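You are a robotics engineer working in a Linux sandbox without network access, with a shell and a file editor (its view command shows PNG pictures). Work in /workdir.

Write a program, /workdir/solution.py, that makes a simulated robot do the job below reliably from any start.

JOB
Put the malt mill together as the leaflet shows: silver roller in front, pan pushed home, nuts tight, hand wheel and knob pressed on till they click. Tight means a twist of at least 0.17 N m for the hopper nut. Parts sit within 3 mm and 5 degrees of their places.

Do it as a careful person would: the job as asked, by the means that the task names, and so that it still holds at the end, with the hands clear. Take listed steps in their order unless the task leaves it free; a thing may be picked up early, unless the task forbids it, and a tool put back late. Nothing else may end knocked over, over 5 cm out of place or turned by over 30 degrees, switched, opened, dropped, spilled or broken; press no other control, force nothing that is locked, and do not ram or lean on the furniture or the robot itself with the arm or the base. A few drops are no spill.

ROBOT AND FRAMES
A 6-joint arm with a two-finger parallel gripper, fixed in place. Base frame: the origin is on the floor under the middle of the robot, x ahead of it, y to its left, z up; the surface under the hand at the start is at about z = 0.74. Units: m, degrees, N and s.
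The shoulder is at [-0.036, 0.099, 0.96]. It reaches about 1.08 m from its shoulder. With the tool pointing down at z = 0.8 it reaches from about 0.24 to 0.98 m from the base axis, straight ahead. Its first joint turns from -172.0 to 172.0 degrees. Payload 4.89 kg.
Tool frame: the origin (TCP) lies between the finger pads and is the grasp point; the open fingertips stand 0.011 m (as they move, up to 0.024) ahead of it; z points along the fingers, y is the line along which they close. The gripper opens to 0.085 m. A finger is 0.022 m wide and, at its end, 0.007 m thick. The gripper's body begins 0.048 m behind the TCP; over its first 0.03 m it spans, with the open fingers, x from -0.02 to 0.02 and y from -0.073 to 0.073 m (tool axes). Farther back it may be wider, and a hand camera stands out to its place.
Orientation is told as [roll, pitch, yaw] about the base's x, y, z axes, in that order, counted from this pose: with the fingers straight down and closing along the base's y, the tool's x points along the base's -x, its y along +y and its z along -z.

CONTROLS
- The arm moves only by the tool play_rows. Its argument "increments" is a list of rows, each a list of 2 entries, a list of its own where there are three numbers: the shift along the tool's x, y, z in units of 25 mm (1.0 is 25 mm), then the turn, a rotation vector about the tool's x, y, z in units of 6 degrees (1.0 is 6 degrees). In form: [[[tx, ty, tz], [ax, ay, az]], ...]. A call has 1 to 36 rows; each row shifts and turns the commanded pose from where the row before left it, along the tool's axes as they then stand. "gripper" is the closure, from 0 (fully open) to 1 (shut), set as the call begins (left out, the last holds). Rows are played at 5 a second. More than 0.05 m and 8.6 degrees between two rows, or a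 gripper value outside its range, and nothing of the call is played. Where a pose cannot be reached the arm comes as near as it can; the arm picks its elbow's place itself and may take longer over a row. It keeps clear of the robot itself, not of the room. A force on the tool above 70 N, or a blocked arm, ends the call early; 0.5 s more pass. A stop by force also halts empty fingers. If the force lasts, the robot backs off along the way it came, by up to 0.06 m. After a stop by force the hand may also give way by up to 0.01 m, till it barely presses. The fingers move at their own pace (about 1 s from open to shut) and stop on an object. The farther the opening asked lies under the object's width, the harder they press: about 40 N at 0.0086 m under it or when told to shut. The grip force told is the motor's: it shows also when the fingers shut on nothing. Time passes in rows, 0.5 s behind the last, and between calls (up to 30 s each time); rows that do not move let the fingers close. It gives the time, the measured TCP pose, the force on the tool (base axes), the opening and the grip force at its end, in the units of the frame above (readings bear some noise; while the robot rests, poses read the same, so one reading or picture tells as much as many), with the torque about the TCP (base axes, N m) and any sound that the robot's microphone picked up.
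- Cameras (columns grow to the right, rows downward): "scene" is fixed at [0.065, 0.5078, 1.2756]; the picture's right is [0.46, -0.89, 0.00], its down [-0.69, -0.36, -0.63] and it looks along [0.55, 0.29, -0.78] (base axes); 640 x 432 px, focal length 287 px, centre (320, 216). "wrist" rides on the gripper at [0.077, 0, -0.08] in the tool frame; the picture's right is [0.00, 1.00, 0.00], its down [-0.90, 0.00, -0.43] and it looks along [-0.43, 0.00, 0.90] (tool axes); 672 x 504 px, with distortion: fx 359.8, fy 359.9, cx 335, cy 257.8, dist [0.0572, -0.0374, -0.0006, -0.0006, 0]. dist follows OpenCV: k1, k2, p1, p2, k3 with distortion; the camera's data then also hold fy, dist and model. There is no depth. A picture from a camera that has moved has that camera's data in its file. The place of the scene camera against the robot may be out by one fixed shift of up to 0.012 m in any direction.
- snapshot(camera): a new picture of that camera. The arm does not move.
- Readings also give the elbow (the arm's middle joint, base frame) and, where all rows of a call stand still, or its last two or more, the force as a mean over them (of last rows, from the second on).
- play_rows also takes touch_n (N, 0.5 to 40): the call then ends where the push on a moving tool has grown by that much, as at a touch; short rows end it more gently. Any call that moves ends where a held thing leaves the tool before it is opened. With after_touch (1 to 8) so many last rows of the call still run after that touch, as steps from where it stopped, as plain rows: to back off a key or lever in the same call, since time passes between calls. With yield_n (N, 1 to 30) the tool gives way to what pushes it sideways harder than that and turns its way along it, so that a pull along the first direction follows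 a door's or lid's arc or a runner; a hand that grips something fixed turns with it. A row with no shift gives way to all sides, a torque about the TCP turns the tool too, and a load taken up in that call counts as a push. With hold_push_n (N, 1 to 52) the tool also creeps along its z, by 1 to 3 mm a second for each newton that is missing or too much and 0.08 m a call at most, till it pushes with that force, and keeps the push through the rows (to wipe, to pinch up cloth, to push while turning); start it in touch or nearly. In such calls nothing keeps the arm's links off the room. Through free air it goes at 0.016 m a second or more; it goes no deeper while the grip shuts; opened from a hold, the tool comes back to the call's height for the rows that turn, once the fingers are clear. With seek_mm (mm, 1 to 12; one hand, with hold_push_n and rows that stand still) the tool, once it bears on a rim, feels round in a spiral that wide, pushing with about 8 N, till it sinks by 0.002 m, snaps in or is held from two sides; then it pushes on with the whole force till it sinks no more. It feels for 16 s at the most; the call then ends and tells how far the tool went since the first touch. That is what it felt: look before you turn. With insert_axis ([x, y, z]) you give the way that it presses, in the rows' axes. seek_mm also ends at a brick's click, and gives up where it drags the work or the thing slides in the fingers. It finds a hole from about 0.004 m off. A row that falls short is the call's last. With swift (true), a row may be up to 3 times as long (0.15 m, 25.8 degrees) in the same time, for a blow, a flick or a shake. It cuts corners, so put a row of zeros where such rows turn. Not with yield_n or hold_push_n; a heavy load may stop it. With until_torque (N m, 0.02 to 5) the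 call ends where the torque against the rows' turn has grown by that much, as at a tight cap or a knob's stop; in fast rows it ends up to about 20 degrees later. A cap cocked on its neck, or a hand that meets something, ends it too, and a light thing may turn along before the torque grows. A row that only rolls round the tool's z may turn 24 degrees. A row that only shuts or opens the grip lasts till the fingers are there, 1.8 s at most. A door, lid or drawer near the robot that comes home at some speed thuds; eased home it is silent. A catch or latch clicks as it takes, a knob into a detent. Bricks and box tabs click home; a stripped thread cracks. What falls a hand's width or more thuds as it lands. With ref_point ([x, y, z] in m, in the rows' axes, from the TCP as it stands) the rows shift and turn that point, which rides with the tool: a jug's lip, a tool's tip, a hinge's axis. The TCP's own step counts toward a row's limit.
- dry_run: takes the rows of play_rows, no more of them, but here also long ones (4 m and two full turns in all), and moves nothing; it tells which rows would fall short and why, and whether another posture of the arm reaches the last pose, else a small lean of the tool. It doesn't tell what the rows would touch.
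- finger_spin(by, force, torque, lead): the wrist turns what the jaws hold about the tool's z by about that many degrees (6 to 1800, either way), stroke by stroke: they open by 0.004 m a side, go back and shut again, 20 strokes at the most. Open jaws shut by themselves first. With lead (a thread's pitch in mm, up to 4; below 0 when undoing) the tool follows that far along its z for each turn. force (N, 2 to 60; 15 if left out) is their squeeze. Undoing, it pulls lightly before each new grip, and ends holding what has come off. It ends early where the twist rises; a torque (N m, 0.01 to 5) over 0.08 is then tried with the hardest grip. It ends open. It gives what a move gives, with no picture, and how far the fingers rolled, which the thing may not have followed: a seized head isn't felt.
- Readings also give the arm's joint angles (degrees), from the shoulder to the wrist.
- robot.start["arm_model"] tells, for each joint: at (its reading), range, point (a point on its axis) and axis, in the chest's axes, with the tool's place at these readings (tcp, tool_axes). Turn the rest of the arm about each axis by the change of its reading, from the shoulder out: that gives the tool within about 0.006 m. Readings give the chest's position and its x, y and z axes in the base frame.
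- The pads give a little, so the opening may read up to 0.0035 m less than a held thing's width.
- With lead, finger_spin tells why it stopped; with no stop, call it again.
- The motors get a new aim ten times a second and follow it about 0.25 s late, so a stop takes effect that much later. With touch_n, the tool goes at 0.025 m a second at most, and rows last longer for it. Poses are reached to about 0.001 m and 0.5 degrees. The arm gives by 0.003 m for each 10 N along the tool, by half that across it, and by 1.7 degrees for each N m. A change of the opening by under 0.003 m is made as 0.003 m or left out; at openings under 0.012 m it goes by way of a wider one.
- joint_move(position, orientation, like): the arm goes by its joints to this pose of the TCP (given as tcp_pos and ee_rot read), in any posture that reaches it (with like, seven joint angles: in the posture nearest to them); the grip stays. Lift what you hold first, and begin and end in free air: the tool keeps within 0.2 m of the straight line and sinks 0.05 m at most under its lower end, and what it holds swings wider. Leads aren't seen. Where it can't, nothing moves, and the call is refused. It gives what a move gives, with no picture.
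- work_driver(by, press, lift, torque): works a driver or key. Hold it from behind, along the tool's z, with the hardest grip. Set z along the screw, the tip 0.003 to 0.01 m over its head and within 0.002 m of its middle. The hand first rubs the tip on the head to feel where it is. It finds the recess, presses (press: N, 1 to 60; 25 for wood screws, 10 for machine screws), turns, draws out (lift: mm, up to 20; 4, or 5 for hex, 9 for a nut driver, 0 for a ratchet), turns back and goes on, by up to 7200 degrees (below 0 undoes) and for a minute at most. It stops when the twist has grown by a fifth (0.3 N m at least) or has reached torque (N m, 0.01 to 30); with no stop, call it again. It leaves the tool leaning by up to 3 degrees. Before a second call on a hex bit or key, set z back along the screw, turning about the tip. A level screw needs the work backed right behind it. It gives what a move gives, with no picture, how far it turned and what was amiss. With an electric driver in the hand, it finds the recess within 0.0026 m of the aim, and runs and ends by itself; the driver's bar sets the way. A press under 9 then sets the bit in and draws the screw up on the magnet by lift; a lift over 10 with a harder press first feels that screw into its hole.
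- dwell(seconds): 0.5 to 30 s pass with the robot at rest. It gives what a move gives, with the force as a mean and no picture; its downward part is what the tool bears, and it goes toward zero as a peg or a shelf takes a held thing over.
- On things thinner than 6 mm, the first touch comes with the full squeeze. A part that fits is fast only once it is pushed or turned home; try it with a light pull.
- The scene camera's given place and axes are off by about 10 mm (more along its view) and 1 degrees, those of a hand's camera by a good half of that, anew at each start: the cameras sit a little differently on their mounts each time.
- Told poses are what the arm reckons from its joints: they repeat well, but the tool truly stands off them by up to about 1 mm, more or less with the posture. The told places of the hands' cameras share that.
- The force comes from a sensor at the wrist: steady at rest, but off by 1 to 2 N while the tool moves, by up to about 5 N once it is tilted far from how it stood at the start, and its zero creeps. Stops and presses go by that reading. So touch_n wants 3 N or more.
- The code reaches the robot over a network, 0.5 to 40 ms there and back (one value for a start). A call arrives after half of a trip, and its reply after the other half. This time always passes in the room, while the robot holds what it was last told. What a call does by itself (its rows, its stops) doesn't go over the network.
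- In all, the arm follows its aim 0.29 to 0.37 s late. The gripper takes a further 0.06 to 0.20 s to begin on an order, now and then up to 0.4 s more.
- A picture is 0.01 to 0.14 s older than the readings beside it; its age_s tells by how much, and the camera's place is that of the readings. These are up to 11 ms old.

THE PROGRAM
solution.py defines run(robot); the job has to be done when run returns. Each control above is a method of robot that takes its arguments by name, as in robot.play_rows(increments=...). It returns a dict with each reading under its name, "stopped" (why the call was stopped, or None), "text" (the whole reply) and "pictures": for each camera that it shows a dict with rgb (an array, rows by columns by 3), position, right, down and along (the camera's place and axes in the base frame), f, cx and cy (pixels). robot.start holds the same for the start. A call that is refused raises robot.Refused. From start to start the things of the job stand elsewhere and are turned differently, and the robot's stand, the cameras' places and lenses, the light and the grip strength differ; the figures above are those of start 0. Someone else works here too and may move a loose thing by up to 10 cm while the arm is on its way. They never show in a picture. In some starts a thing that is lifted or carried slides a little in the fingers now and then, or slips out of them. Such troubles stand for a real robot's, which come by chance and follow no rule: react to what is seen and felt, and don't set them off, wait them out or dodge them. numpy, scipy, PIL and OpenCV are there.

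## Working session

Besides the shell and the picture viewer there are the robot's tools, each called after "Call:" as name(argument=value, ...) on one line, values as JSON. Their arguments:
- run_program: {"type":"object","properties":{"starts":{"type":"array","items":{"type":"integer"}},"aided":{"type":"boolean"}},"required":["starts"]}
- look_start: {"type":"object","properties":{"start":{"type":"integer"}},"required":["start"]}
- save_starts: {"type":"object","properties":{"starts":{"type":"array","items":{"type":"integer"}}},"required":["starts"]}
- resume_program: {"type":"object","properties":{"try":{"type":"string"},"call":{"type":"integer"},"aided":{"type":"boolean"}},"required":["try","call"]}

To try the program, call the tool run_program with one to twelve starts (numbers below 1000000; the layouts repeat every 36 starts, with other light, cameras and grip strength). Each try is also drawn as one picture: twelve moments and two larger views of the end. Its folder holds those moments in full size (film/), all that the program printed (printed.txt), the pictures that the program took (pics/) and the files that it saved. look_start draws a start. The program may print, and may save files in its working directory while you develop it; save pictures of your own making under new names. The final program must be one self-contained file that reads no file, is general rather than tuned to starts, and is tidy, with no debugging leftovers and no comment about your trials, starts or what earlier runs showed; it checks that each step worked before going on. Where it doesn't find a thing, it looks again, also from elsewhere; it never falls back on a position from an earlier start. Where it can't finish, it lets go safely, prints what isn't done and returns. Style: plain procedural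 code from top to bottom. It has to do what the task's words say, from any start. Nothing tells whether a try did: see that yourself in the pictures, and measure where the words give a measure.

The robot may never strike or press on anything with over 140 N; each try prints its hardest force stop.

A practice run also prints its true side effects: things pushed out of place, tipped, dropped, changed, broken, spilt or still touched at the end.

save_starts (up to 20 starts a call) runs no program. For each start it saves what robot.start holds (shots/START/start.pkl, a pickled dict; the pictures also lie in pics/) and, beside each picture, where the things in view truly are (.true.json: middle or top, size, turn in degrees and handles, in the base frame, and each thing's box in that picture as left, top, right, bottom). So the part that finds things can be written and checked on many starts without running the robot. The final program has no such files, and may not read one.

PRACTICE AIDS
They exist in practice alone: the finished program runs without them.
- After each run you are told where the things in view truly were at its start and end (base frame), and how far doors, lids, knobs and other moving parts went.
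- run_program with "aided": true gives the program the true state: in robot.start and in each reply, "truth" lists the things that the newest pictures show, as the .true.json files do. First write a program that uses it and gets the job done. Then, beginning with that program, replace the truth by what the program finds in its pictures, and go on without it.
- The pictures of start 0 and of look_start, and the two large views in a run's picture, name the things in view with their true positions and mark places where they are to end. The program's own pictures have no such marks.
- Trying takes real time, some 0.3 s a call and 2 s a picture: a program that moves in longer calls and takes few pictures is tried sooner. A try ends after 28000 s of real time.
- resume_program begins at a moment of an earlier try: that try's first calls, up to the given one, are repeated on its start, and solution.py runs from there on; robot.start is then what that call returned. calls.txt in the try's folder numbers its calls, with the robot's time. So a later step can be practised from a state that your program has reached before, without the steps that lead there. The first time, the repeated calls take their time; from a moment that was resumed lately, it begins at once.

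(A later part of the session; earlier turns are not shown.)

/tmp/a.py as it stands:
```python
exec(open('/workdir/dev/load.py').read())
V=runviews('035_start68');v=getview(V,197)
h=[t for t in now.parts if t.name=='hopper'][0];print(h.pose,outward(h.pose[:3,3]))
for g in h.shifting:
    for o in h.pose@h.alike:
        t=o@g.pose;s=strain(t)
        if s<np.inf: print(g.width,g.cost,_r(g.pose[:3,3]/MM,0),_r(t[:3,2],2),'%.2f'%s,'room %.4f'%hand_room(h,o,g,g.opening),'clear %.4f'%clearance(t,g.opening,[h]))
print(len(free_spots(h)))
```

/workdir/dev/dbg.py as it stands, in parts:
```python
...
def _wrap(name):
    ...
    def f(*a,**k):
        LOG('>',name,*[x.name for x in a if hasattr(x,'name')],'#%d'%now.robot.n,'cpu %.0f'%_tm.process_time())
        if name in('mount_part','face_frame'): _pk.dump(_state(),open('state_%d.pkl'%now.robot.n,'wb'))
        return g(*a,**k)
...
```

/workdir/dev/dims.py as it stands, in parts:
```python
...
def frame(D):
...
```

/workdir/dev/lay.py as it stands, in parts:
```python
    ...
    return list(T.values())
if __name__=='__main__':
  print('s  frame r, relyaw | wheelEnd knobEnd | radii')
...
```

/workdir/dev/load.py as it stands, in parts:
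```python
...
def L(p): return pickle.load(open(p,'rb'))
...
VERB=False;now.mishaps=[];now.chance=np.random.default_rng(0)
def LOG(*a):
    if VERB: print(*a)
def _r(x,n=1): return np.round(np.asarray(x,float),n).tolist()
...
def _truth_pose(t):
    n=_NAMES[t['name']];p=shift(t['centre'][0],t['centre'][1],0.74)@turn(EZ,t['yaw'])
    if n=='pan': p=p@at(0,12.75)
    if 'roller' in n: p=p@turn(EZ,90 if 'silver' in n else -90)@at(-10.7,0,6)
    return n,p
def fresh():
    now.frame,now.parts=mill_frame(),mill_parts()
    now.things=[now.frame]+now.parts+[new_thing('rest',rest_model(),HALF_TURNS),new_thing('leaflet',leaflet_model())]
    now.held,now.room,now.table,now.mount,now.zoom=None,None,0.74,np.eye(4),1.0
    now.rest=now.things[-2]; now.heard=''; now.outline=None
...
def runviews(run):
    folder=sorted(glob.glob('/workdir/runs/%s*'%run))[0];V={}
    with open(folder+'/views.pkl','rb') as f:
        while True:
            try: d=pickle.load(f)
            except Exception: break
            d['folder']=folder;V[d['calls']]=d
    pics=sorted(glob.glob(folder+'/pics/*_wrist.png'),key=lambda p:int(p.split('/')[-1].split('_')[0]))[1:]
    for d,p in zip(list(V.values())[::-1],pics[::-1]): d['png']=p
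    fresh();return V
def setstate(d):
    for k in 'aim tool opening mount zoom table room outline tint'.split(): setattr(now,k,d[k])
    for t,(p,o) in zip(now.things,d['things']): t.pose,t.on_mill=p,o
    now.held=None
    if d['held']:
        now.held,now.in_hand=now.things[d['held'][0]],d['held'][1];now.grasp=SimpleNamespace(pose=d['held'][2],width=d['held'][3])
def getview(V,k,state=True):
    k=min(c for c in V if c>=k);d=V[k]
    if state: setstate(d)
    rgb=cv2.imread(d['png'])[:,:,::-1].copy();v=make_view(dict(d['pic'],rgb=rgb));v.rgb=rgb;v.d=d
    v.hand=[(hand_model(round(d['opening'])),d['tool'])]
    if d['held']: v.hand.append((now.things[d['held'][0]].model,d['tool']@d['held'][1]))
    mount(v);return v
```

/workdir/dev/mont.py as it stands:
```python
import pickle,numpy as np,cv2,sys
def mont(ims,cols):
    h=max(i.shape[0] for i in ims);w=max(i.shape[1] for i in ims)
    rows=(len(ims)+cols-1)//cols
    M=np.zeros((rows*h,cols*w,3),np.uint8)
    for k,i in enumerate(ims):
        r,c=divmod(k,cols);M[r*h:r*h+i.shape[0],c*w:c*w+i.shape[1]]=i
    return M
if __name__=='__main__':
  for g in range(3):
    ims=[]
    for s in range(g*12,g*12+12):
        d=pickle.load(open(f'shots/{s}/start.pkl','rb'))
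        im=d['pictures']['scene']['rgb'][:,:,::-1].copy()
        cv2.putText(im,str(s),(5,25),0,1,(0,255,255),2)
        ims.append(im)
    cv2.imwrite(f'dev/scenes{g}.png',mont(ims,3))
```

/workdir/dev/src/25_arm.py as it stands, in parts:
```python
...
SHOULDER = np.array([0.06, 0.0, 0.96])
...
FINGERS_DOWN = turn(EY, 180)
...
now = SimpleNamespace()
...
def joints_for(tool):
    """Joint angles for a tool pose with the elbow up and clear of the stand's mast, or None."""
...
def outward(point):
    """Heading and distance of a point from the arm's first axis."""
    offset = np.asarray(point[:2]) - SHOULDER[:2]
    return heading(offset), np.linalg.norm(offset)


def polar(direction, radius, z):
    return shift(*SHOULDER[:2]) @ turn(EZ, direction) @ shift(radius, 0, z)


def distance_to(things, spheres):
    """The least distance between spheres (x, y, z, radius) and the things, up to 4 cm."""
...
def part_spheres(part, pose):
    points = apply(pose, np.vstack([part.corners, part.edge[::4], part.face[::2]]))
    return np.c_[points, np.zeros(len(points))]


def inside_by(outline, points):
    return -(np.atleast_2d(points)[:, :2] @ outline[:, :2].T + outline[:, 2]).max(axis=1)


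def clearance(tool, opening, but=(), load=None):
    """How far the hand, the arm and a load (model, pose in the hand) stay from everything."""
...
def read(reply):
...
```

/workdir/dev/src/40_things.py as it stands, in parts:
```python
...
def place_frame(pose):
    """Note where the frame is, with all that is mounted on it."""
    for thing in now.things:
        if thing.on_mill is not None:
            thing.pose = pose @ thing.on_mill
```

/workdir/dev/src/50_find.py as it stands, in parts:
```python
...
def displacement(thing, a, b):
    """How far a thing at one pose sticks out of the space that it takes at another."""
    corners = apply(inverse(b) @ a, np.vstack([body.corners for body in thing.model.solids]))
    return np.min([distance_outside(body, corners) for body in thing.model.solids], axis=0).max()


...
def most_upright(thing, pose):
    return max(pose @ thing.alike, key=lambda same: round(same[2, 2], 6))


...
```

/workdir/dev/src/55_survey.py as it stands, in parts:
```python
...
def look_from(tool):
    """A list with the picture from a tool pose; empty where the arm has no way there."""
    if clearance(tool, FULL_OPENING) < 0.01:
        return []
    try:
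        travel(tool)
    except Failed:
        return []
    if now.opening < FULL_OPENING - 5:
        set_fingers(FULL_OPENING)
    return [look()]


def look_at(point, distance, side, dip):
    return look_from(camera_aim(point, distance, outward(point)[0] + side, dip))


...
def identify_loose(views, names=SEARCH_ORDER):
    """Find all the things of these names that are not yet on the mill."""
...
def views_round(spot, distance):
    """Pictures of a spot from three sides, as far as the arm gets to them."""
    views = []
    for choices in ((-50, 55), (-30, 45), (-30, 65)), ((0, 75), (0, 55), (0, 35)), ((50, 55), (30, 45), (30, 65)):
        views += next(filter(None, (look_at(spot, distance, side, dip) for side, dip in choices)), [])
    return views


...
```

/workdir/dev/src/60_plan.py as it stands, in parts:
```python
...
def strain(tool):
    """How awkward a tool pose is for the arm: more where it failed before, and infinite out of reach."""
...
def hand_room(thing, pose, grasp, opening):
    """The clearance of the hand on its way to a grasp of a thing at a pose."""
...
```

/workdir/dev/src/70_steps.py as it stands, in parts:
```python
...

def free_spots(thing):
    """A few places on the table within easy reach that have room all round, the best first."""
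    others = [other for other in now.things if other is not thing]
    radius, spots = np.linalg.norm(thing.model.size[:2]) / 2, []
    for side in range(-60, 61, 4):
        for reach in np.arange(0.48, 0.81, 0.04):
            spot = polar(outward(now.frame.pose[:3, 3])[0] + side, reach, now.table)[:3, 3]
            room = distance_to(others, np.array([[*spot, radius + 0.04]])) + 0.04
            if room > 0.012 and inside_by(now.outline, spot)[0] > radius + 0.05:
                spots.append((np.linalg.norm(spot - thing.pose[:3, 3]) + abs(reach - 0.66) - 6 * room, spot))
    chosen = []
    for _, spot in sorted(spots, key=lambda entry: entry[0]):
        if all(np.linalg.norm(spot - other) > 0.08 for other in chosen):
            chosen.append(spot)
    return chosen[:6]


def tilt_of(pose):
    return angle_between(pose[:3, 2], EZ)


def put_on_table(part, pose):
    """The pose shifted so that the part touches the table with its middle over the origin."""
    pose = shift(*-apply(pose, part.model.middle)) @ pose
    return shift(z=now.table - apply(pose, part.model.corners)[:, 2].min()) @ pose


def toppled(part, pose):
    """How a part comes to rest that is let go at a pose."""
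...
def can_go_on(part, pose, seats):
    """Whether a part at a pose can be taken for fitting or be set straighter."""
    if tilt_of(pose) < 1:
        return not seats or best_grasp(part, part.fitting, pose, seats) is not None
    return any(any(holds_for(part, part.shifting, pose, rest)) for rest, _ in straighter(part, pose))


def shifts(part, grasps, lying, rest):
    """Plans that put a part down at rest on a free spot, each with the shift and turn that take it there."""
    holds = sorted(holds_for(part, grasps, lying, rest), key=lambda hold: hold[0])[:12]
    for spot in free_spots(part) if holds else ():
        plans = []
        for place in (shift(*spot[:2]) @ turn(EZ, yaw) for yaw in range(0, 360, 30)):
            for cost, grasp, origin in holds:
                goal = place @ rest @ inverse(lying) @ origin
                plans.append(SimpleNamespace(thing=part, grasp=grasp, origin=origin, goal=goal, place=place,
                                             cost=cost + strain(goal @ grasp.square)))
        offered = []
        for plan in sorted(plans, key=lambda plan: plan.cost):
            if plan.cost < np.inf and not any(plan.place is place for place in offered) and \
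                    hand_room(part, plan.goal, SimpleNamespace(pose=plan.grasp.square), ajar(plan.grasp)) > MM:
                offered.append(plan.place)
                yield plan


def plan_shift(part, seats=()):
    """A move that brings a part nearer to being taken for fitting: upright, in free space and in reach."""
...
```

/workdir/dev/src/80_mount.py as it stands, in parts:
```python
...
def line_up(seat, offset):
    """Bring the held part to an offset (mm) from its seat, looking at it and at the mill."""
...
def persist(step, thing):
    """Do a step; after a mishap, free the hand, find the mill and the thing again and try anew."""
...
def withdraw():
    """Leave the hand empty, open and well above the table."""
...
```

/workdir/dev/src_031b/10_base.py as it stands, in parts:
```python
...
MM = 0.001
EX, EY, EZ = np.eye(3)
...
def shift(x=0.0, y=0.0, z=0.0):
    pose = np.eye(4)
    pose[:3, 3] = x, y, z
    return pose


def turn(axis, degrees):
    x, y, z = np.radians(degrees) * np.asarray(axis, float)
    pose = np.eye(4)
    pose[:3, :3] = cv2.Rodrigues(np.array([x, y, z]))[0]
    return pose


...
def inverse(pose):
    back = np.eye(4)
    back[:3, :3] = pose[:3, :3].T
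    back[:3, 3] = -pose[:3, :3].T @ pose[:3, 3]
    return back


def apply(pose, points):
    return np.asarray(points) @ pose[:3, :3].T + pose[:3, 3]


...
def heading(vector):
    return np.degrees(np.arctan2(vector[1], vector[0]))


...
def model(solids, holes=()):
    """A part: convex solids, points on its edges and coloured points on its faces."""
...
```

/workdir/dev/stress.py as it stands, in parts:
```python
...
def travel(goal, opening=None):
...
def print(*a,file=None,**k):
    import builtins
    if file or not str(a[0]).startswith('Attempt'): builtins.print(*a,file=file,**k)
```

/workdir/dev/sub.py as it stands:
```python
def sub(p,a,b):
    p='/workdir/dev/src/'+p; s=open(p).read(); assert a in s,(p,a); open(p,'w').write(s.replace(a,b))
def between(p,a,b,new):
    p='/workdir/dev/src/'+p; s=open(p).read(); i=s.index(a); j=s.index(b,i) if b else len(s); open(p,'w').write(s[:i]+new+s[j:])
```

```bash
cd /workdir && sed -i "s/v=getview(V,197)/setstate(L('runs\/035_start68\/state_197.pkl'))/" /tmp/a.py && python3 /tmp/a.py
```

```text
[[ 0.845 -0.534  0.     0.476]
 [ 0.534  0.845  0.     0.907]
 [-0.    -0.     1.     0.74 ]
 [ 0.     0.     0.     1.   ]] (np.float64(65.37546801989983), np.float64(0.9980748032543793))
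54 0.0 [-0.0, -7.0, 64.0] [-0.46, 0.73, -0.5] 2.72 room -1.0000 clear -0.0269
54 0.3 [-0.0, -14.0, 68.0] [-0.46, 0.73, -0.5] 2.59 room -0.0235 clear -0.0235
54 0.0 [-0.0, -7.0, 64.0] [-0.46, 0.73, -0.5] 2.87 room -1.0000 clear -0.0269
54 0.3 [-0.0, -14.0, 68.0] [-0.46, 0.73, -0.5] 2.74 room -0.0235 clear -0.0235
54 0.0 [-0.0, -6.0, 66.0] [-0.38, 0.6, -0.71] 1.90 room 0.0233 clear 0.0233
54 0.3 [-0.0, -11.0, 71.0] [-0.38, 0.6, -0.71] 1.76 room 0.0306 clear 0.0306
54 0.0 [-0.0, -6.0, 66.0] [-0.38, 0.6, -0.71] 2.03 room 0.0233 clear 0.0233
54 0.3 [-0.0, -11.0, 71.0] [-0.38, 0.6, -0.71] 1.89 room 0.0306 clear 0.0306
54 0.0 [0.0, 6.0, 66.0] [-0.38, 0.6, -0.71] 2.03 room 0.0233 clear 0.0233
54 0.3 [0.0, 11.0, 71.0] [-0.38, 0.6, -0.71] 1.89 room 0.0306 clear 0.0306
54 0.0 [0.0, 6.0, 66.0] [-0.38, 0.6, -0.71] 1.90 room 0.0233 clear 0.0233
54 0.3 [0.0, 11.0, 71.0] [-0.38, 0.6, -0.71] 1.76 room 0.0306 clear 0.0306
54 0.0 [0.0, 7.0, 64.0] [-0.46, 0.73, -0.5] 2.87 room -1.0000 clear -0.0269
54 0.3 [0.0, 14.0, 68.0] [-0.46, 0.73, -0.5] 2.74 room -0.0235 clear -0.0235
54 0.0 [0.0, 7.0, 64.0] [-0.46, 0.73, -0.5] 2.72 room -1.0000 clear -0.0269
54 0.3 [0.0, 14.0, 68.0] [-0.46, 0.73, -0.5] 2.59 room -0.0235 clear -0.0235
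54 0.2 [-0.0, 16.0, 65.0] [-0.46, 0.73, -0.5] 3.22 room -1.0000 clear -0.0228
54 0.2 [-0.0, 16.0, 65.0] [-0.46, 0.73, -0.5] 3.39 room -1.0000 clear -0.0228
54 0.2 [0.0, 32.0, 67.0] [-0.38, 0.6, -0.71] 1.48 room 0.0322 clear 0.0322
54 0.2 [0.0, 32.0, 67.0] [-0.38, 0.6, -0.71] 1.36 room 0.0322 clear 0.0322
54 0.2 [0.0, 34.0, 65.0] [-0.46, 0.73, -0.5] 2.54 room -0.0369 clear -0.0369
54 0.2 [0.0, 34.0, 65.0] [-0.46, 0.73, -0.5] 2.41 room -0.0369 clear -0.0369
2.8 0.5 [-17.0, 49.0, 74.0] [0.73, 0.46, -0.5] 1.82 room -1.0000 clear 0.0139
2.8 0.5 [-17.0, 49.0, 74.0] [0.73, 0.46, -0.5] 2.27 room -1.0000 clear 0.0217
2.8 0.5 [-14.0, 49.0, 78.0] [0.6, 0.38, -0.71] 1.24 room -1.0000 clear 0.0400
2.8 0.5 [-14.0, 49.0, 78.0] [0.6, 0.38, -0.71] 1.65 room -1.0000 clear 0.0400
2.8 0.5 [10.0, 49.0, 81.0] [0.42, 0.27, -0.87] 0.88 room 0.0400 clear 0.0400
2.8 0.5 [10.0, 49.0, 81.0] [0.42, 0.27, -0.87] 0.45 room 0.0400 clear 0.0400
2.8 0.5 [14.0, 49.0, 78.0] [0.6, 0.38, -0.71] 1.45 room -1.0000 clear 0.0400
2.8 0.5 [14.0, 49.0, 78.0] [0.6, 0.38, -0.71] 1.01 room -1.0000 clear 0.0400
2.8 0.5 [17.0, 49.0, 74.0] [0.73, 0.46, -0.5] 2.26 room -1.0000 clear 0.0239
2.8 0.5 [17.0, 49.0, 74.0] [0.73, 0.46, -0.5] 1.78 room -1.0000 clear 0.0139
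48 1.0 [64.0, 0.0, 17.0] [0.22, 0.14, -0.97] 0.52 room -0.0054 clear -0.0054
48 1.0 [64.0, 0.0, 17.0] [0.22, 0.14, -0.97] 0.12 room -0.0054 clear -0.0054
48 1.0 [68.0, 0.0, 15.0] [0.42, 0.27, -0.87] 0.86 room -0.0076 clear -0.0076
48 1.0 [68.0, 0.0, 15.0] [0.42, 0.27, -0.87] 0.46 room -0.0076 clear -0.0076
48 1.0 [71.0, 0.0, 13.0] [0.6, 0.38, -0.71] 1.43 room -0.0092 clear -0.0092
48 1.0 [71.0, 0.0, 13.0] [0.6, 0.38, -0.71] 1.01 room -0.0150 clear -0.0150
48 1.0 [73.0, 0.0, 10.0] [0.73, 0.46, -0.5] 2.24 room -0.0163 clear -0.0163
48 1.0 [73.0, 0.0, 10.0] [0.73, 0.46, -0.5] 1.78 room -0.0500 clear -0.0500
0
```

```bash
cd /workdir && python3 - <<'E'
exec(open('dev/sub.py').read())
between('70_steps.py','def free_spots(thing):','def tilt_of(pose):','''def free_spots(thing):
    """A few places on the table within easy reach that may have room for a thing, the best first."""
    others = [other for other in now.things if other is not thing]
    radius, spots = np.linalg.norm(thing.model.size[:2]) / 2, []
    for side in range(-60, 61, 3):
        for reach in np.arange(0.48, 0.88, 0.03):
            spot = polar(outward(now.frame.pose[:3, 3])[0] + side, reach, now.table)[:3, 3]
            room = min(distance_to(others, np.array([[*spot, radius + 0.04]])) + 0.04,
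                       inside_by(now.outline, spot)[0] - radius - 0.03)
            if room + radius > min(thing.model.size[:2]) / 2 + 0.012:
                cost = np.linalg.norm(spot - thing.pose[:3, 3]) + abs(reach - 0.66) - 6 * room
                spots.append((cost + 20 * max(0.012 - room, 0), spot))
    chosen = []
    for _, spot in sorted(spots, key=lambda entry: entry[0]):
        if all(np.linalg.norm(spot - other) > 0.06 for other in chosen):
            chosen.append(spot)
    return chosen[:8]


def has_room(thing, pose):
    """Whether a thing at a pose keeps off the others and off the table's edge."""
    spheres, others = part_spheres(thing.model, pose), [other for other in now.things if other is not thing]
    return distance_to(others, spheres) > 0.01 and inside_by(now.outline, spheres).min() > 0.025


''')
sub('70_steps.py','''        for place in (shift(*spot[:2]) @ turn(EZ, yaw) for yaw in range(0, 360, 30)):
            for cost, grasp, origin in holds:
''','''        for place in (shift(*spot[:2]) @ turn(EZ, yaw) for yaw in range(0, 360, 30)):
            for cost, grasp, origin in holds if has_room(part, place @ rest) else ():
''')
E
cat >> /tmp/a.py <<'E'
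t=time.time();seats=[now.frame.pose@s for s in h.seats];p=plan_shift(h,seats);print(time.time()-t,p.grasp.width,p.goal,p.cost,can_go_on(h,p.goal,seats))
print(free_spots(h))
E
python3 /tmp/a.py | tail -7; grep -n -A22 '#500' runs/035_start66/log.txt | cut -c1-170 | head -40
```

```text
48 1.0 [73.0, 0.0, 10.0] [0.73, 0.46, -0.5] 1.78 room -0.0500 clear -0.0500
8
0.5583963394165039 2.8 [[-0.465  0.885 -0.     0.237]
 [-0.885 -0.465 -0.     0.729]
 [-0.    -0.     1.     0.74 ]
 [ 0.     0.     0.     1.   ]] 1.3974931997412916 True
[array([0.237, 0.729, 0.74 ]), array([0.418, 0.518, 0.74 ]), array([0.78 , 0.211, 0.74 ]), array([0.314, 0.609, 0.74 ]), array([0.881, 0.288, 0.74 ]), array([0.258, 0.661, 0.74 ]), array([0.837, 0.228, 0.74 ]), array([0.164, 0.773, 0.74 ])]
354: 934.7 #500 look
355- 934.7    fit frame [-0.7, 0.7, 0.3, 0.0, 0.0, 0.3] 0.85
356- 934.7 seated knob [0.5, 0.5, 1.2, -0.1, 0.0, 0.0] 0.81
357: 934.7 > mount_part hand wheel #500 cpu 35
358- 934.7 plan hand wheel None
359: 934.7 > plan_shift hand wheel #500 cpu 35
360- 934.7 SHIFT hand wheel w 22 to tilt 0
361: 934.7 > take #500 cpu 36
362- 934.7 TROUBLE hand wheel [-163.0, 17.0, 147.0] no clear way for the arm
363: 934.7 > clear_hand #500 cpu 37
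364- 940.3 #501 7 {'touch_n': 12.0} F [0.9, -0.2, 1.4] w 36.4  
365- 940.3 > find_mill #501 cpu 37
366- 949.6 #504 look
367- 949.6    fit frame [-0.0, 0.0, -0.2, 0.0, -0.0, -0.2] 0.91
368- 949.6 > search hand wheel #504 cpu 37
369- 953.3 #506 look
370- 953.3        hand wheel 0.46 0.74 [34.0, -732.0, 739.0] -49
371- 953.3       odd hand wheel [0.32, 0.33]
372- 953.3    fit hand wheel [0.6, -0.0, -0.0, -0.0, 0.0, 0.1] 0.88
373- 953.3       stray hand wheel [39.0, -727.0, 749.0] 0.35
374- 953.3       stray hand wheel [79.0, -695.0, 797.0] 0.23
375- 953.3       odd hand wheel [0.87, 0.24]
376- 953.3       odd hand wheel [0.87, 0.24]
377- 953.3       poses hand wheel [1.21, 1.21, 1.12, 1.11, 1.09] 1.22 [390.0, -38.0, 19.0] share 0.88 tilt 0
378- 953.3    fit hand wheel [0.9, 0.1, -0.0, -0.0, 0.0, 0.2] 0.88
379- 953.3       odd hand wheel [0.4, 0.4]
380- 953.3       odd hand wheel [0.4, 0.4]
381- 953.3       poses hand wheel [0.0] 0.00 [105.0, -17.0, 85.0] share 0.00 tilt 90
382- 953.3       odd hand wheel [0.87, 0.23]
383- 953.3       odd hand wheel [0.87, 0.23]
384- 953.3       poses hand wheel [1.2, 1.11, 1.11, 1.06, 1.05] 1.20 [390.0, -38.0, 19.0] share 0.88 tilt 0
385- 953.3    fit hand wheel [0.8, 0.1, -0.0, -0.0, 0.0, 0.2] 0.89
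```

```bash
cd /workdir
ls runs | sed 's/_start/ /' | awk '{a[$1]=a[$1]" "$2} END{for(k in a) print k,a[k]}' | sort | tail -12; cat > /tmp/a.py <<'E'
exec(open('/workdir/dev/load.py').read())
import re
best={}
for r in sorted(glob.glob('/workdir/runs/0[23]*_start*')):
    if int(r.split('/')[-1][:3])<29: continue
    fs=sorted(glob.glob(r+'/state_*.pkl'),key=lambda p:int(re.findall(r'state_(\d+)',p)[0]))
    if not fs: continue
    d=L(fs[0])
    if d['calls']<45 and all(p is not None for p,_ in d['things']) and 'outline' in d: best[int(r.split('start')[-1])%36]=d
print(len(best),sorted(set(range(36))-set(best)))
pickle.dump(best,open('/workdir/dev/layouts.pkl','wb'))
fresh()
gaps=[];edge=[];R=[]
for k,d in sorted(best.items()):
    setstate(d)
    loose=[t for t in now.things if 'roller' not in t.name]
    g=[(distance_to([o for o in loose if o is not t],part_spheres(t.model,t.pose)),t.name) for t in loose if t.name!='leaflet']
    e=[(inside_by(now.outline,apply(t.pose,t.model.corners)).min(),t.name) for t in loose]
    r=[(outward(t.pose[:3,3])[1],t.name) for t in loose if t.name!='leaflet']
    hs=[outward(t.pose[:3,3])[0] for t in loose]
    print(k,'gap %.3f %s'%min(g),'| edge %.3f %s'%min(e),'| r %.2f %s'%max(r),'%.2f'%min(r)[0],'| frame %.0f %.2f'%outward(now.frame.pose[:3,3]),'| %.0f..%.0f'%(min(hs),max(hs)))
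E
python3 /tmp/a.py
```

```text
022  15
023  15
024  15
025  15
026  17
027  17
028  12 19 30
029  0 1 19 2 3 30 4 5 6 7 8 9
030  10 11 13 14 15 16 18 20 21 22 23 24
031  14 16 17 25 26 28 29 31 32 33 34 35
032  100 101 102 103 104 105 106 107 108 109 110 111
035  48 53 61 62 63 64 65 66 67 68 69 70
36 []
0 gap 0.030 nut | edge 0.030 pan | r 0.95 lid 0.49 | frame 59 0.73 | 28..92
1 gap 0.021 frame | edge 0.057 hand wheel | r 0.94 hopper 0.56 | frame 52 0.72 | 20..87
2 gap 0.023 guard | edge 0.016 keeper | r 0.96 lid 0.50 | frame 56 0.78 | 31..91
3 gap 0.019 lid | edge 0.022 keeper | r 0.89 knob 0.44 | frame 53 0.68 | 32..87
4 gap 0.032 frame | edge 0.029 nut | r 0.92 hopper 0.49 | frame 61 0.82 | 27..90
5 gap 0.027 frame | edge 0.016 keeper | r 0.96 knob 0.48 | frame 62 0.72 | 33..92
6 gap 0.031 frame | edge 0.040 pan | r 0.88 knob 0.44 | frame 62 0.67 | 28..99
7 gap 0.023 nut | edge 0.044 keeper | r 0.90 hopper 0.41 | frame 57 0.70 | 19..88
8 gap 0.032 keeper | edge 0.037 keeper | r 0.93 hopper 0.47 | frame 52 0.69 | 17..85
9 gap 0.028 pan | edge 0.052 nut | r 0.87 lid 0.43 | frame 58 0.63 | 24..100
10 gap 0.025 nut | edge 0.025 guard | r 0.91 lid 0.54 | frame 43 0.75 | 19..83
11 gap 0.024 pan | edge 0.001 leaflet | r 0.92 knob 0.49 | frame 57 0.71 | 22..93
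12 gap 0.021 guard | edge 0.023 guard | r 0.99 knob 0.56 | frame 56 0.76 | 25..89
13 gap 0.031 guard | edge 0.046 hand wheel | r 0.99 hopper 0.60 | frame 57 0.76 | 29..89
14 gap 0.026 frame | edge 0.031 pan | r 0.85 lid 0.47 | frame 50 0.72 | 23..94
15 gap 0.033 guard | edge 0.038 keeper | r 0.82 hopper 0.45 | frame 58 0.74 | 30..98
16 gap 0.020 lid | edge 0.033 nut | r 0.97 hopper 0.56 | frame 54 0.80 | 29..89
17 gap 0.027 frame | edge 0.028 guard | r 0.80 lid 0.47 | frame 52 0.68 | 26..91
18 gap 0.028 keeper | edge 0.047 hand wheel | r 0.93 lid 0.52 | frame 45 0.68 | 16..77
19 gap 0.033 pan | edge 0.018 pan | r 1.00 hopper 0.56 | frame 52 0.76 | 26..82
20 gap 0.026 frame | edge 0.031 keeper | r 0.91 hopper 0.46 | frame 54 0.72 | 19..92
21 gap 0.039 pan | edge 0.012 keeper | r 1.00 hopper 0.57 | frame 56 0.82 | 26..88
22 gap 0.027 nut | edge 0.012 keeper | r 0.98 guard 0.55 | frame 49 0.75 | 19..79
23 gap 0.036 nut | edge 0.034 keeper | r 0.74 guard 0.40 | frame 45 0.67 | 20..91
24 gap 0.036 guard | edge 0.043 pan | r 0.88 hopper 0.60 | frame 48 0.75 | 22..84
25 gap 0.025 frame | edge 0.035 nut | r 1.01 hopper 0.55 | frame 49 0.79 | 16..78
26 gap 0.035 keeper | edge 0.053 hand wheel | r 0.87 guard 0.53 | frame 49 0.74 | 20..88
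27 gap 0.035 nut | edge 0.040 hand wheel | r 0.91 knob 0.45 | frame 63 0.62 | 25..97
28 gap 0.028 pan | edge 0.043 guard | r 0.85 hopper 0.51 | frame 67 0.66 | 31..97
29 gap 0.027 rest | edge 0.024 keeper | r 0.94 guard 0.46 | frame 54 0.69 | 6..90
30 gap 0.038 guard | edge 0.040 nut | r 0.89 hopper 0.47 | frame -60 0.70 | -92..-22
31 gap 0.034 keeper | edge 0.019 keeper | r 0.91 guard 0.49 | frame 49 0.68 | 25..82
32 gap 0.037 frame | edge 0.031 hand wheel | r 1.00 hopper 0.61 | frame 47 0.80 | 18..79
33 gap 0.032 frame | edge 0.032 keeper | r 0.77 hopper 0.51 | frame 45 0.69 | 14..86
34 gap 0.031 rest | edge 0.008 keeper | r 0.91 hopper 0.53 | frame 51 0.80 | 26..83
35 gap 0.040 frame | edge 0.026 keeper | r 0.84 guard 0.50 | frame 56 0.76 | 29..90
```

```bash
cd /workdir && cat > dev/sim.py <<'E'
# offline: the planner on perturbed layouts with ideal sensing. usage: sim.py first last [-v]
exec(open('/workdir/dev/load.py').read())
LAY=L('/workdir/dev/layouts.pkl');VERB='-v' in sys.argv
def rot_outline(o,T):
    n=o[:,:2]@T[:2,:2].T; return np.c_[n,o[:,2]-n@T[:2,3]]
def make(case):
    rng=np.random.default_rng(case);fresh();setstate(LAY[case%36]);now.chance=np.random.default_rng(0)
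    h=outward(now.frame.pose[:3,3])[0]
    want=rng.uniform(43,67)*(1 if rng.random()<0.65 else -1)
    T=shift(*SHOULDER)@turn(EZ,want-h)@shift(*-SHOULDER)
    now.outline,now.room=rot_outline(now.outline,T),rot_outline(now.room,T)
    for t in now.things: t.pose=T@t.pose
    for _ in range(2):
      for t in now.things:
        if t.name in('leaflet','rest') or 'roller' in t.name: continue
        for k in range(200):
            s=0.02 if t is now.frame else 0.05
            p=shift(*t.pose[:3,3]+np.r_[rng.normal(size=2)*s,0])@turn(EZ,rng.uniform(0,360))
            sp=part_spheres(t.model,p);a,r=outward(p[:3,3])
            if distance_to([o for o in now.things if o is not t],sp)>0.02 and inside_by(now.outline,sp).min()>0.012 and 0.4<r<(0.83 if t is now.frame else 1.01) and abs(a)<100: t.pose=p;break
    now.aim=now.tool=polar(want,0.5,1.1)@FINGERS_DOWN;now.opening=85.0;now.stop=''
STAT={}
def play(poses,rest=0,**o):
    for p in poses:
        if joints_for(p) is None and now.strict: STAT['oor']=STAT.get('oor',0)+1
    if poses: now.aim=now.tool=poses[-1]
    if 'gripper' in o: now.opening=85*(1-o['gripper'])
    if now.held is not None and 'gripper' in o: now.opening=max(now.opening,now.grasp.width)
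    return True
now.strict=False
def settle(g): play([g])
def look(): return None
def fit(v,m,p,*a,**k): return p,1.0
def fit_widely(v,t,p,s): return p,1.0
def check_hold(v): pass
def check_mill(v,g): return True
_sf=set_fingers
def set_fingers(o):
    now.opening=o
    if getattr(now,'closing',None) is not None and o<now.closing-5: now.opening=now.closing-1
_take=take
def take(plan):
    now.closing=plan.grasp.width;STAT['takes']=STAT.get('takes',0)+1;LOG('take',plan.thing.name,plan.grasp.width,_r(plan.cost,2));_take(plan);now.closing=None
def search(t):
    t.pose=shift(*t.pose[:2,3])@toppled(t.model and t,t.pose) if tilt_of(most_upright(t,t.pose))>1 else t.pose
    views=views_round(apply(t.pose,t.model.middle),0.19+max(t.model.size)/2)
    if len(views)<2: views+=views_round(apply(t.pose,t.model.middle),0.29+max(t.model.size)/2)
    if len(views)<2: print('   few views',t.name,len(views))
def find_mill():
    place_frame(now.frame.pose);look_at(apply(now.frame.pose,now.frame.model.middle),0.28,0,50)
def slide_in_pan(seat): line_up(seat,(0,-12,112));play([now.frame.pose@seat@inverse(now.in_hand)])
def press_on(seat): insert(seat,-seat[:3,2],22)
def screw_down(seat): insert(seat,-EZ,20)
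def insert(seat,d,hover,*a,**k): line_up(seat,-hover*d);play([now.frame.pose@seat@inverse(now.in_hand)])
def is_seated(p): return True
ATTEMPTS=5
if __name__=='__main__':
  import io,contextlib
  ids=[a for a in sys.argv[1:] if a!='-v'];ids=range(int(ids[0]),int(ids[1])) if len(ids)==2 else [int(ids[0])]
  for case in ids:
    make(case);STAT.clear();t0=time.process_time();out=io.StringIO();res='ok'
    with contextlib.redirect_stdout(sys.stdout if VERB else out):
        try:
            persist(face_frame,now.frame)
            for part in now.parts: persist(mount_part,part)
        except Failed as e: res='FAIL '+str(e)
        withdraw()
    txt=out.getvalue().strip().replace('\n',' ').replace('Attempt ','').replace(' with the','')
    print(case,res,'takes',STAT.get('takes'),'cpu %.0f'%(time.process_time()-t0),'h %.0f r %.2f'%outward(now.frame.pose[:3,3]),txt[:200],flush=True)
E
OMP_NUM_THREADS=1 python3 dev/sim.py 0 8
```

```text
0 ok takes 15 cpu 10 h 56 r 0.69 
1 ok takes 15 cpu 13 h -53 r 0.70 
2 FAIL no attempt with the silver roller worked takes 4 cpu 27 h 47 r 0.72 1 silver roller: the hand cannot get at the silver roller. 2 silver roller: the hand cannot get at the silver roller. 3 silver roller: the hand cannot get at the silver roller. 4 silver roller: the ha
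3 ok takes 14 cpu 7 h 42 r 0.67 
4 ok takes 14 cpu 6 h 64 r 0.75 Traceback (most recent call last):
  File "/workdir/dev/src/80_mount.py", line 198, in withdraw
    travel(polar(outward(now.tool[:3, 3])[0], 0.48, now.table + 0.36) @ FINGERS_DOWN)
    ~~~~~~^^^^^^^^^^^^^^^^^^^^^^^^^^^^^^^^^^^^^^^^^^^^^^^^^^^^^^^^^^^^^^^^^^^^^^^^^^^
  File "/workdir/dev/src/25_arm.py", line 267, in travel
    raise Failed('no clear way for the arm')
Failed: no clear way for the arm

During handling of the above exception, another exception occurred:

Traceback (most recent call last):
  File "/workdir/dev/sim.py", line 67, in <module>
    withdraw()
    ~~~~~~~~^^
  File "/workdir/dev/src/80_mount.py", line 200, in withdraw
    except (Failed, now.robot.Refused) as trouble:
                    ^^^^^^^^^
AttributeError: 'types.SimpleNamespace' object has no attribute 'robot'. Did you mean: 'room'?
```

```bash
cd /workdir && python3 - <<'E'
exec(open('dev/sub.py').read())
sub('80_mount.py','''        travel(polar(outward(now.tool[:3, 3])[0], 0.48, now.table + 0.36) @ FINGERS_DOWN)
''','''        ahead = now.tool if now.frame.pose is None else now.frame.pose
        travel(polar(outward(ahead[:3, 3])[0], 0.48, now.table + 0.36) @ FINGERS_DOWN)
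''')
E
sed -i "s/^now.strict=False/now.strict=False;now.robot=SimpleNamespace(Refused=KeyError)/" dev/sim.py
cat > dev/top.py <<'E'
def top(path='/workdir/dev/v.png',s=900,extra=()):
    pts=np.array([t.pose[:3,3] for t in now.things if t.pose is not None]);c=pts.mean(0)*0.8
    im=np.full((800,800,3),255,np.uint8);P=lambda p:(np.c_[400-(p[:,1]-c[1])*s*.75,400-(p[:,0]-c[0])*s*.75]).astype(np.int32)
    g=np.mgrid[:800,:800].reshape(2,-1).T;w=np.c_[c[0]+(400-g[:,0])/s/.75,c[1]+(400-g[:,1])/s/.75]
    im.reshape(-1,3)[inside_by(now.outline,w)>0]=(200,225,240)
    C=dict(green=(60,160,60),yellow=(0,200,230),red=(40,40,220),pale=(170,170,170),black=(30,30,30),mixed=(220,150,150))
    for m,p in [(t.model,t.pose) for t in now.things if t.pose is not None]+list(extra):
        for b in m.solids: cv2.polylines(im,[cv2.convexHull(P(apply(p,b.corners)))],True,C[b.colour],1,cv2.LINE_AA)
    for r in(.05,.6,.8,.92): cv2.circle(im,tuple(map(int,P(SHOULDER[None])[0])),int(r*s*.75),(255,180,180))
    cv2.imwrite(path,im)
E
cat > /tmp/a.py <<'E'
import sys;__name__='x';exec(open('/workdir/dev/sim.py').read());exec(open('/workdir/dev/top.py').read())
make(int(sys.argv[1]));VERB=True;ATTEMPTS=1
try:
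    persist(face_frame,now.frame)
    for part in now.parts: persist(mount_part,part)
except Failed as e: print(e)
top()
print(outward(part.pose[:3,3]),heading(part.pose[:3,0]))
for g in part.fitting+part.shifting:
    o=part.pose@part.alike;c=[strain(x@g.pose) for x in o];k=np.argmin(c)
    if c[k]<np.inf: print(g.width,g.cost,_r(g.pose[:3,3]/MM,0),_r((o[k]@g.pose)[:3,2],2),'%.2f'%c[k],'room %.4f'%hand_room(part,o[k],g,g.opening),'clear %.4f'%clearance(o[k]@g.pose,g.opening,[part]))
E
python3 /tmp/a.py 2 | tail -40; (OMP_NUM_THREADS=1 nohup python3 dev/sim.py 3 120 > /tmp/sim1.txt 2>&1 &)
```

```text
32 0.6 [-14.0, 0.0, 32.0] [-0.17, 0.19, -0.97] 0.20 room -0.0128 clear -0.0128
32 0.8999999999999999 [-12.0, 0.0, 37.0] [-0.17, 0.19, -0.97] 0.20 room -0.0116 clear -0.0116
32 0.6 [-14.0, 0.0, 32.0] [-0.17, 0.19, -0.97] 0.32 room -0.0128 clear -0.0128
32 0.8999999999999999 [-12.0, 0.0, 37.0] [-0.17, 0.19, -0.97] 0.32 room -0.0116 clear -0.0116
32 0.6 [-10.0, 0.0, 30.0] [-0.28, 0.42, -0.86] 0.53 room -0.0125 clear -0.0125
32 0.8999999999999999 [-7.0, 0.0, 35.0] [-0.28, 0.42, -0.86] 0.53 room -0.0114 clear -0.0114
32 0.6 [-10.0, 0.0, 30.0] [-0.28, 0.42, -0.86] 0.69 room -0.0125 clear -0.0125
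32 0.8999999999999999 [-7.0, 0.0, 35.0] [-0.28, 0.42, -0.86] 0.69 room -0.0114 clear -0.0114
32 0.6 [-6.0, 0.0, 28.0] [-0.38, 0.61, -0.7] 1.09 room -0.0142 clear -0.0142
32 0.8999999999999999 [-3.0, 0.0, 31.0] [-0.38, 0.61, -0.7] 1.09 room -0.0121 clear -0.0121
32 0.6 [-6.0, 0.0, 28.0] [-0.38, 0.61, -0.7] 1.32 room -1.0000 clear -0.0220
32 0.8999999999999999 [-3.0, 0.0, 31.0] [-0.38, 0.61, -0.7] 1.32 room -1.0000 clear -0.0199
32 0.6 [6.0, 0.0, 28.0] [0.48, -0.52, -0.71] 1.13 room -0.0198 clear -0.0198
32 0.8999999999999999 [3.0, 0.0, 31.0] [0.48, -0.52, -0.71] 1.13 room -0.0178 clear -0.0178
32 0.6 [6.0, 0.0, 28.0] [0.48, -0.52, -0.71] 1.16 room -0.0198 clear -0.0198
32 0.8999999999999999 [3.0, 0.0, 31.0] [0.48, -0.52, -0.71] 1.16 room -0.0178 clear -0.0178
32 0.6 [10.0, 0.0, 30.0] [0.34, -0.37, -0.87] 0.56 room -0.0154 clear -0.0154
32 0.8999999999999999 [7.0, 0.0, 35.0] [0.34, -0.37, -0.87] 0.57 room -0.0131 clear -0.0131
32 0.6 [10.0, 0.0, 30.0] [0.34, -0.37, -0.87] 0.61 room -0.0154 clear -0.0154
32 0.8999999999999999 [7.0, 0.0, 35.0] [0.34, -0.37, -0.87] 0.61 room -0.0131 clear -0.0131
32 0.6 [14.0, 0.0, 32.0] [0.17, -0.19, -0.97] 0.22 room -0.0129 clear -0.0129
32 0.8999999999999999 [12.0, 0.0, 37.0] [0.17, -0.19, -0.97] 0.22 room -0.0124 clear -0.0124
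32 0.6 [14.0, 0.0, 32.0] [0.17, -0.19, -0.97] 0.29 room -0.0129 clear -0.0129
32 0.8999999999999999 [12.0, 0.0, 37.0] [0.17, -0.19, -0.97] 0.29 room -0.0124 clear -0.0124
32 0.6 [18.0, 0.0, 32.0] [-0.0, 0.0, -1.0] 0.10 room -0.0129 clear -0.0129
32 0.8999999999999999 [18.0, 0.0, 37.0] [-0.0, 0.0, -1.0] 0.10 room -0.0124 clear -0.0124
32 0.6 [18.0, 0.0, 32.0] [-0.0, 0.0, -1.0] 0.20 room -0.0129 clear -0.0129
32 0.8999999999999999 [18.0, 0.0, 37.0] [-0.0, 0.0, -1.0] 0.20 room -0.0124 clear -0.0124
32 0.6 [22.0, 0.0, 32.0] [-0.11, 0.25, -0.96] 0.21 room -0.0128 clear -0.0128
32 0.8999999999999999 [24.0, 0.0, 37.0] [-0.11, 0.25, -0.96] 0.21 room -0.0128 clear -0.0128
32 0.6 [22.0, 0.0, 32.0] [-0.11, 0.25, -0.96] 0.34 room -0.0128 clear -0.0128
32 0.8999999999999999 [24.0, 0.0, 37.0] [-0.11, 0.25, -0.96] 0.34 room -0.0128 clear -0.0128
32 0.6 [26.0, 0.0, 30.0] [-0.28, 0.42, -0.86] 0.53 room -0.0145 clear -0.0145
32 0.8999999999999999 [29.0, 0.0, 35.0] [-0.28, 0.42, -0.86] 0.53 room -0.0132 clear -0.0132
32 0.6 [26.0, 0.0, 30.0] [-0.28, 0.42, -0.86] 0.70 room -0.0145 clear -0.0145
32 0.8999999999999999 [29.0, 0.0, 35.0] [-0.28, 0.42, -0.86] 0.70 room -0.0132 clear -0.0132
32 0.6 [30.0, 0.0, 28.0] [-0.34, 0.65, -0.68] 1.13 room -0.0134 clear -0.0134
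32 0.8999999999999999 [33.0, 0.0, 31.0] [-0.34, 0.65, -0.68] 1.13 room -0.0134 clear -0.0134
32 0.6 [30.0, 0.0, 28.0] [-0.34, 0.65, -0.68] 1.38 room -0.0223 clear -0.0223
32 0.8999999999999999 [33.0, 0.0, 31.0] [-0.34, 0.65, -0.68] 1.38 room -0.0200 clear -0.0200
```

View /workdir/dev/v.png

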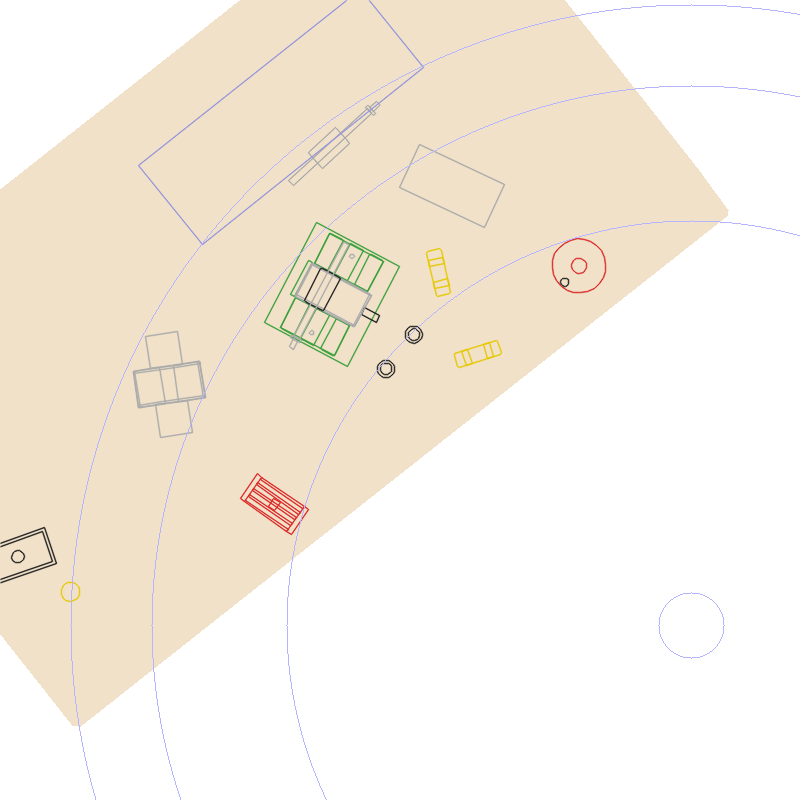

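```bash
cd /workdir && cat > dev/chk.py <<'E'
# chk.py RUN.. : survey estimates against the truth of the layout
exec(open('/workdir/dev/load.py').read())
import re,json
def truths(k):
    T=[]
    for f in glob.glob('/workdir/shots/%d/**/*.true.json'%k,recursive=True):
        j=json.load(open(f));j=j if isinstance(j,list) else j.get('things',j)
        T+=[t for t in j if t['name'] in _NAMES]
    return T
if __name__=='__main__':
  for run in sys.argv[1:]:
    for r in sorted(glob.glob('/workdir/runs/%s*_start*'%run)):
        fs=sorted(glob.glob(r+'/state_*.pkl'),key=lambda p:int(re.findall(r'state_(\d+)',p)[0]))
        if not fs: continue
        fresh();setstate(L(fs[0]));k=int(r.split('start')[-1])%36;bad=set()
        for t in truths(k):
            n,p=_truth_pose(t)
            c=[(displacement(o,o.pose,p) if o.pose is not None else 9,o) for o in now.things if o.name==n]
            if min(x for x,_ in c)>0.004: bad.add('%s %.0f'%(n,min(x for x,_ in c)*1e3))
        bad|={'no '+o.name for o in now.things if o.pose is None}
        if bad: print(r.split('/')[-1],k,sorted(bad))
E
python3 dev/chk.py 029 030 031 032 035; grep -E 'TROUBLE|FOUND' runs/032_start110/log.txt | head -5 | cut -c1-150
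```

```text
029_start0 0 ['lid 7']
029_start19 19 ['black roller 7']
029_start2 2 ['lid 8']
029_start6 6 ['silver roller 7']
030_start18 18 ['black roller 11', 'lid 11']
031_start25 25 ['black roller 5', 'silver roller 7']
031_start26 26 ['silver roller 195']
031_start28 28 ['black roller 4']
031_start32 32 ['lid 10']
031_start33 33 ['guard 5']
031_start34 34 ['silver roller 5']
032_start104 32 ['lid 7']
032_start106 34 ['silver roller 7']
032_start110 2 ['silver roller 257']
035_start48 12 ['black roller 7']
035_start61 25 ['black roller 6', 'lid 6', 'silver roller 6']
035_start63 27 ['lid 9']
035_start68 32 ['lid 5']
035_start69 33 ['guard 5']
035_start70 34 ['silver roller 8']
 114.4 TROUBLE pan [-186.0, -110.0, 169.0] dropped
 160.9 FOUND pan [-187.0, -95.0, 21.0] tilt 0
 256.7 TROUBLE black roller [-0.0, 13.0, 191.0] dropped
 307.2 FOUND black roller [-6.0, 113.0, 39.0] tilt 24
 357.2 TROUBLE silver roller [30.0, -20.0, 221.0] the hand cannot get at the silver roller
```

```bash
cd /workdir && cat > dev/sv.py <<'E'
# sv.py RUN_startN.. : redo identify_loose on the saved survey views
import sys;_n=__name__;__name__='x';exec(open('/workdir/dev/chk.py').read())
VERB='-v' in sys.argv
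for run in [a for a in sys.argv[1:] if a!='-v']:
  for r in sorted(glob.glob('/workdir/runs/%s'%run)):
    r=r.split('/')[-1]
    fs=sorted(glob.glob('/workdir/runs/'+r+'/state_*.pkl'),key=lambda p:int(re.findall(r'state_(\d+)',p)[0]))
    if not fs: continue
    V=runviews(r+'/');d=L(fs[0]);setstate(d);views=[getview(V,k,False) for k in V if k<=d['calls']][:15]
    identify_loose(views);k=int(r.split('start')[-1])%36;bad=set()
    for t in truths(k):
        n,p=_truth_pose(t)
        c=[(displacement(o,o.pose,p) if o.pose is not None else 9,o) for o in now.things if o.name==n]
        if min(x for x,_ in c)>0.004: bad.add('%s %.0f'%(n,min(x for x,_ in c)*1e3))
    bad|={'no '+o.name for o in now.things if o.pose is None}
    print(r,k,sorted(bad),flush=True)
E
sed -i "s|folder=sorted(glob.glob('/workdir/runs/%s\*'%run))\[0\]|folder=sorted(glob.glob('/workdir/runs/%s'%(run[:-1] if run.endswith('/') else run+'*')))[0]|" dev/load.py
OMP_NUM_THREADS=1 python3 dev/sv.py 032_start110 031_start26 -v | grep -E 'silver|_start|rest'; cat /tmp/sim1.txt | grep -v ' ok takes [0-9]* cpu [0-9]* h -*[0-9]* r [0-9.]* $'; wc -l /tmp/sim1.txt
```

```text
       rest 0.65 0.71 [666.0, 428.0, 739.0] 162
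      odd rest [0.4]
       silver roller 0.46 0.28 [649.0, 379.0, 740.0] 93
       silver roller 0.43 0.28 [629.0, 384.0, 736.0] 78
       silver roller 0.43 0.32 [639.0, 407.0, 737.0] 73
       silver roller 0.41 0.29 [649.0, 417.0, 741.0] 53
       silver roller 0.40 0.29 [668.0, 389.0, 743.0] 107
       silver roller 0.37 0.30 [675.0, 400.0, 739.0] 73
       silver roller 0.34 0.33 [708.0, 592.0, 745.0] -30
       silver roller 0.34 0.32 [776.0, 523.0, 741.0] 121
       silver roller 0.34 0.27 [693.0, 395.0, 747.0] 127
       silver roller 0.34 0.41 [699.0, 615.0, 738.0] -42
       silver roller 0.33 0.21 [606.0, 423.0, 743.0] 15
       silver roller 0.33 0.26 [604.0, 391.0, 746.0] 38
       silver roller 0.31 0.34 [702.0, 363.0, 741.0] 149
       silver roller 0.27 0.21 [614.0, 454.0, 737.0] -7
       silver roller 0.27 0.27 [712.0, 423.0, 743.0] 155
      odd silver roller [0.41, 0.37]
032_start110 2 ['silver roller 257']
       rest 0.64 0.68 [734.0, 372.0, 739.0] 161
      odd rest [0.4]
       silver roller 0.48 0.29 [725.0, 323.0, 735.0] 96
       silver roller 0.46 0.29 [705.0, 354.0, 735.0] 77
       silver roller 0.45 0.47 [859.0, 478.0, 741.0] -47
       silver roller 0.44 0.46 [793.0, 554.0, 738.0] -44
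       silver roller 0.44 0.60 [902.0, 436.0, 737.0] 131
      odd silver roller [0.5, 0.23]
031_start26 26 ['silver roller 195']
5 FAIL no attempt with the hand wheel worked takes 19 cpu 10 h -61 r 0.71 few views hand wheel 1 1 hand wheel: no clear way for the arm.    few views hand wheel 1 2 hand wheel: no clear way for the arm.    few views hand wheel 1 3 hand wheel: no clear way for the arm.    fe
9 /tmp/sim1.txt
```

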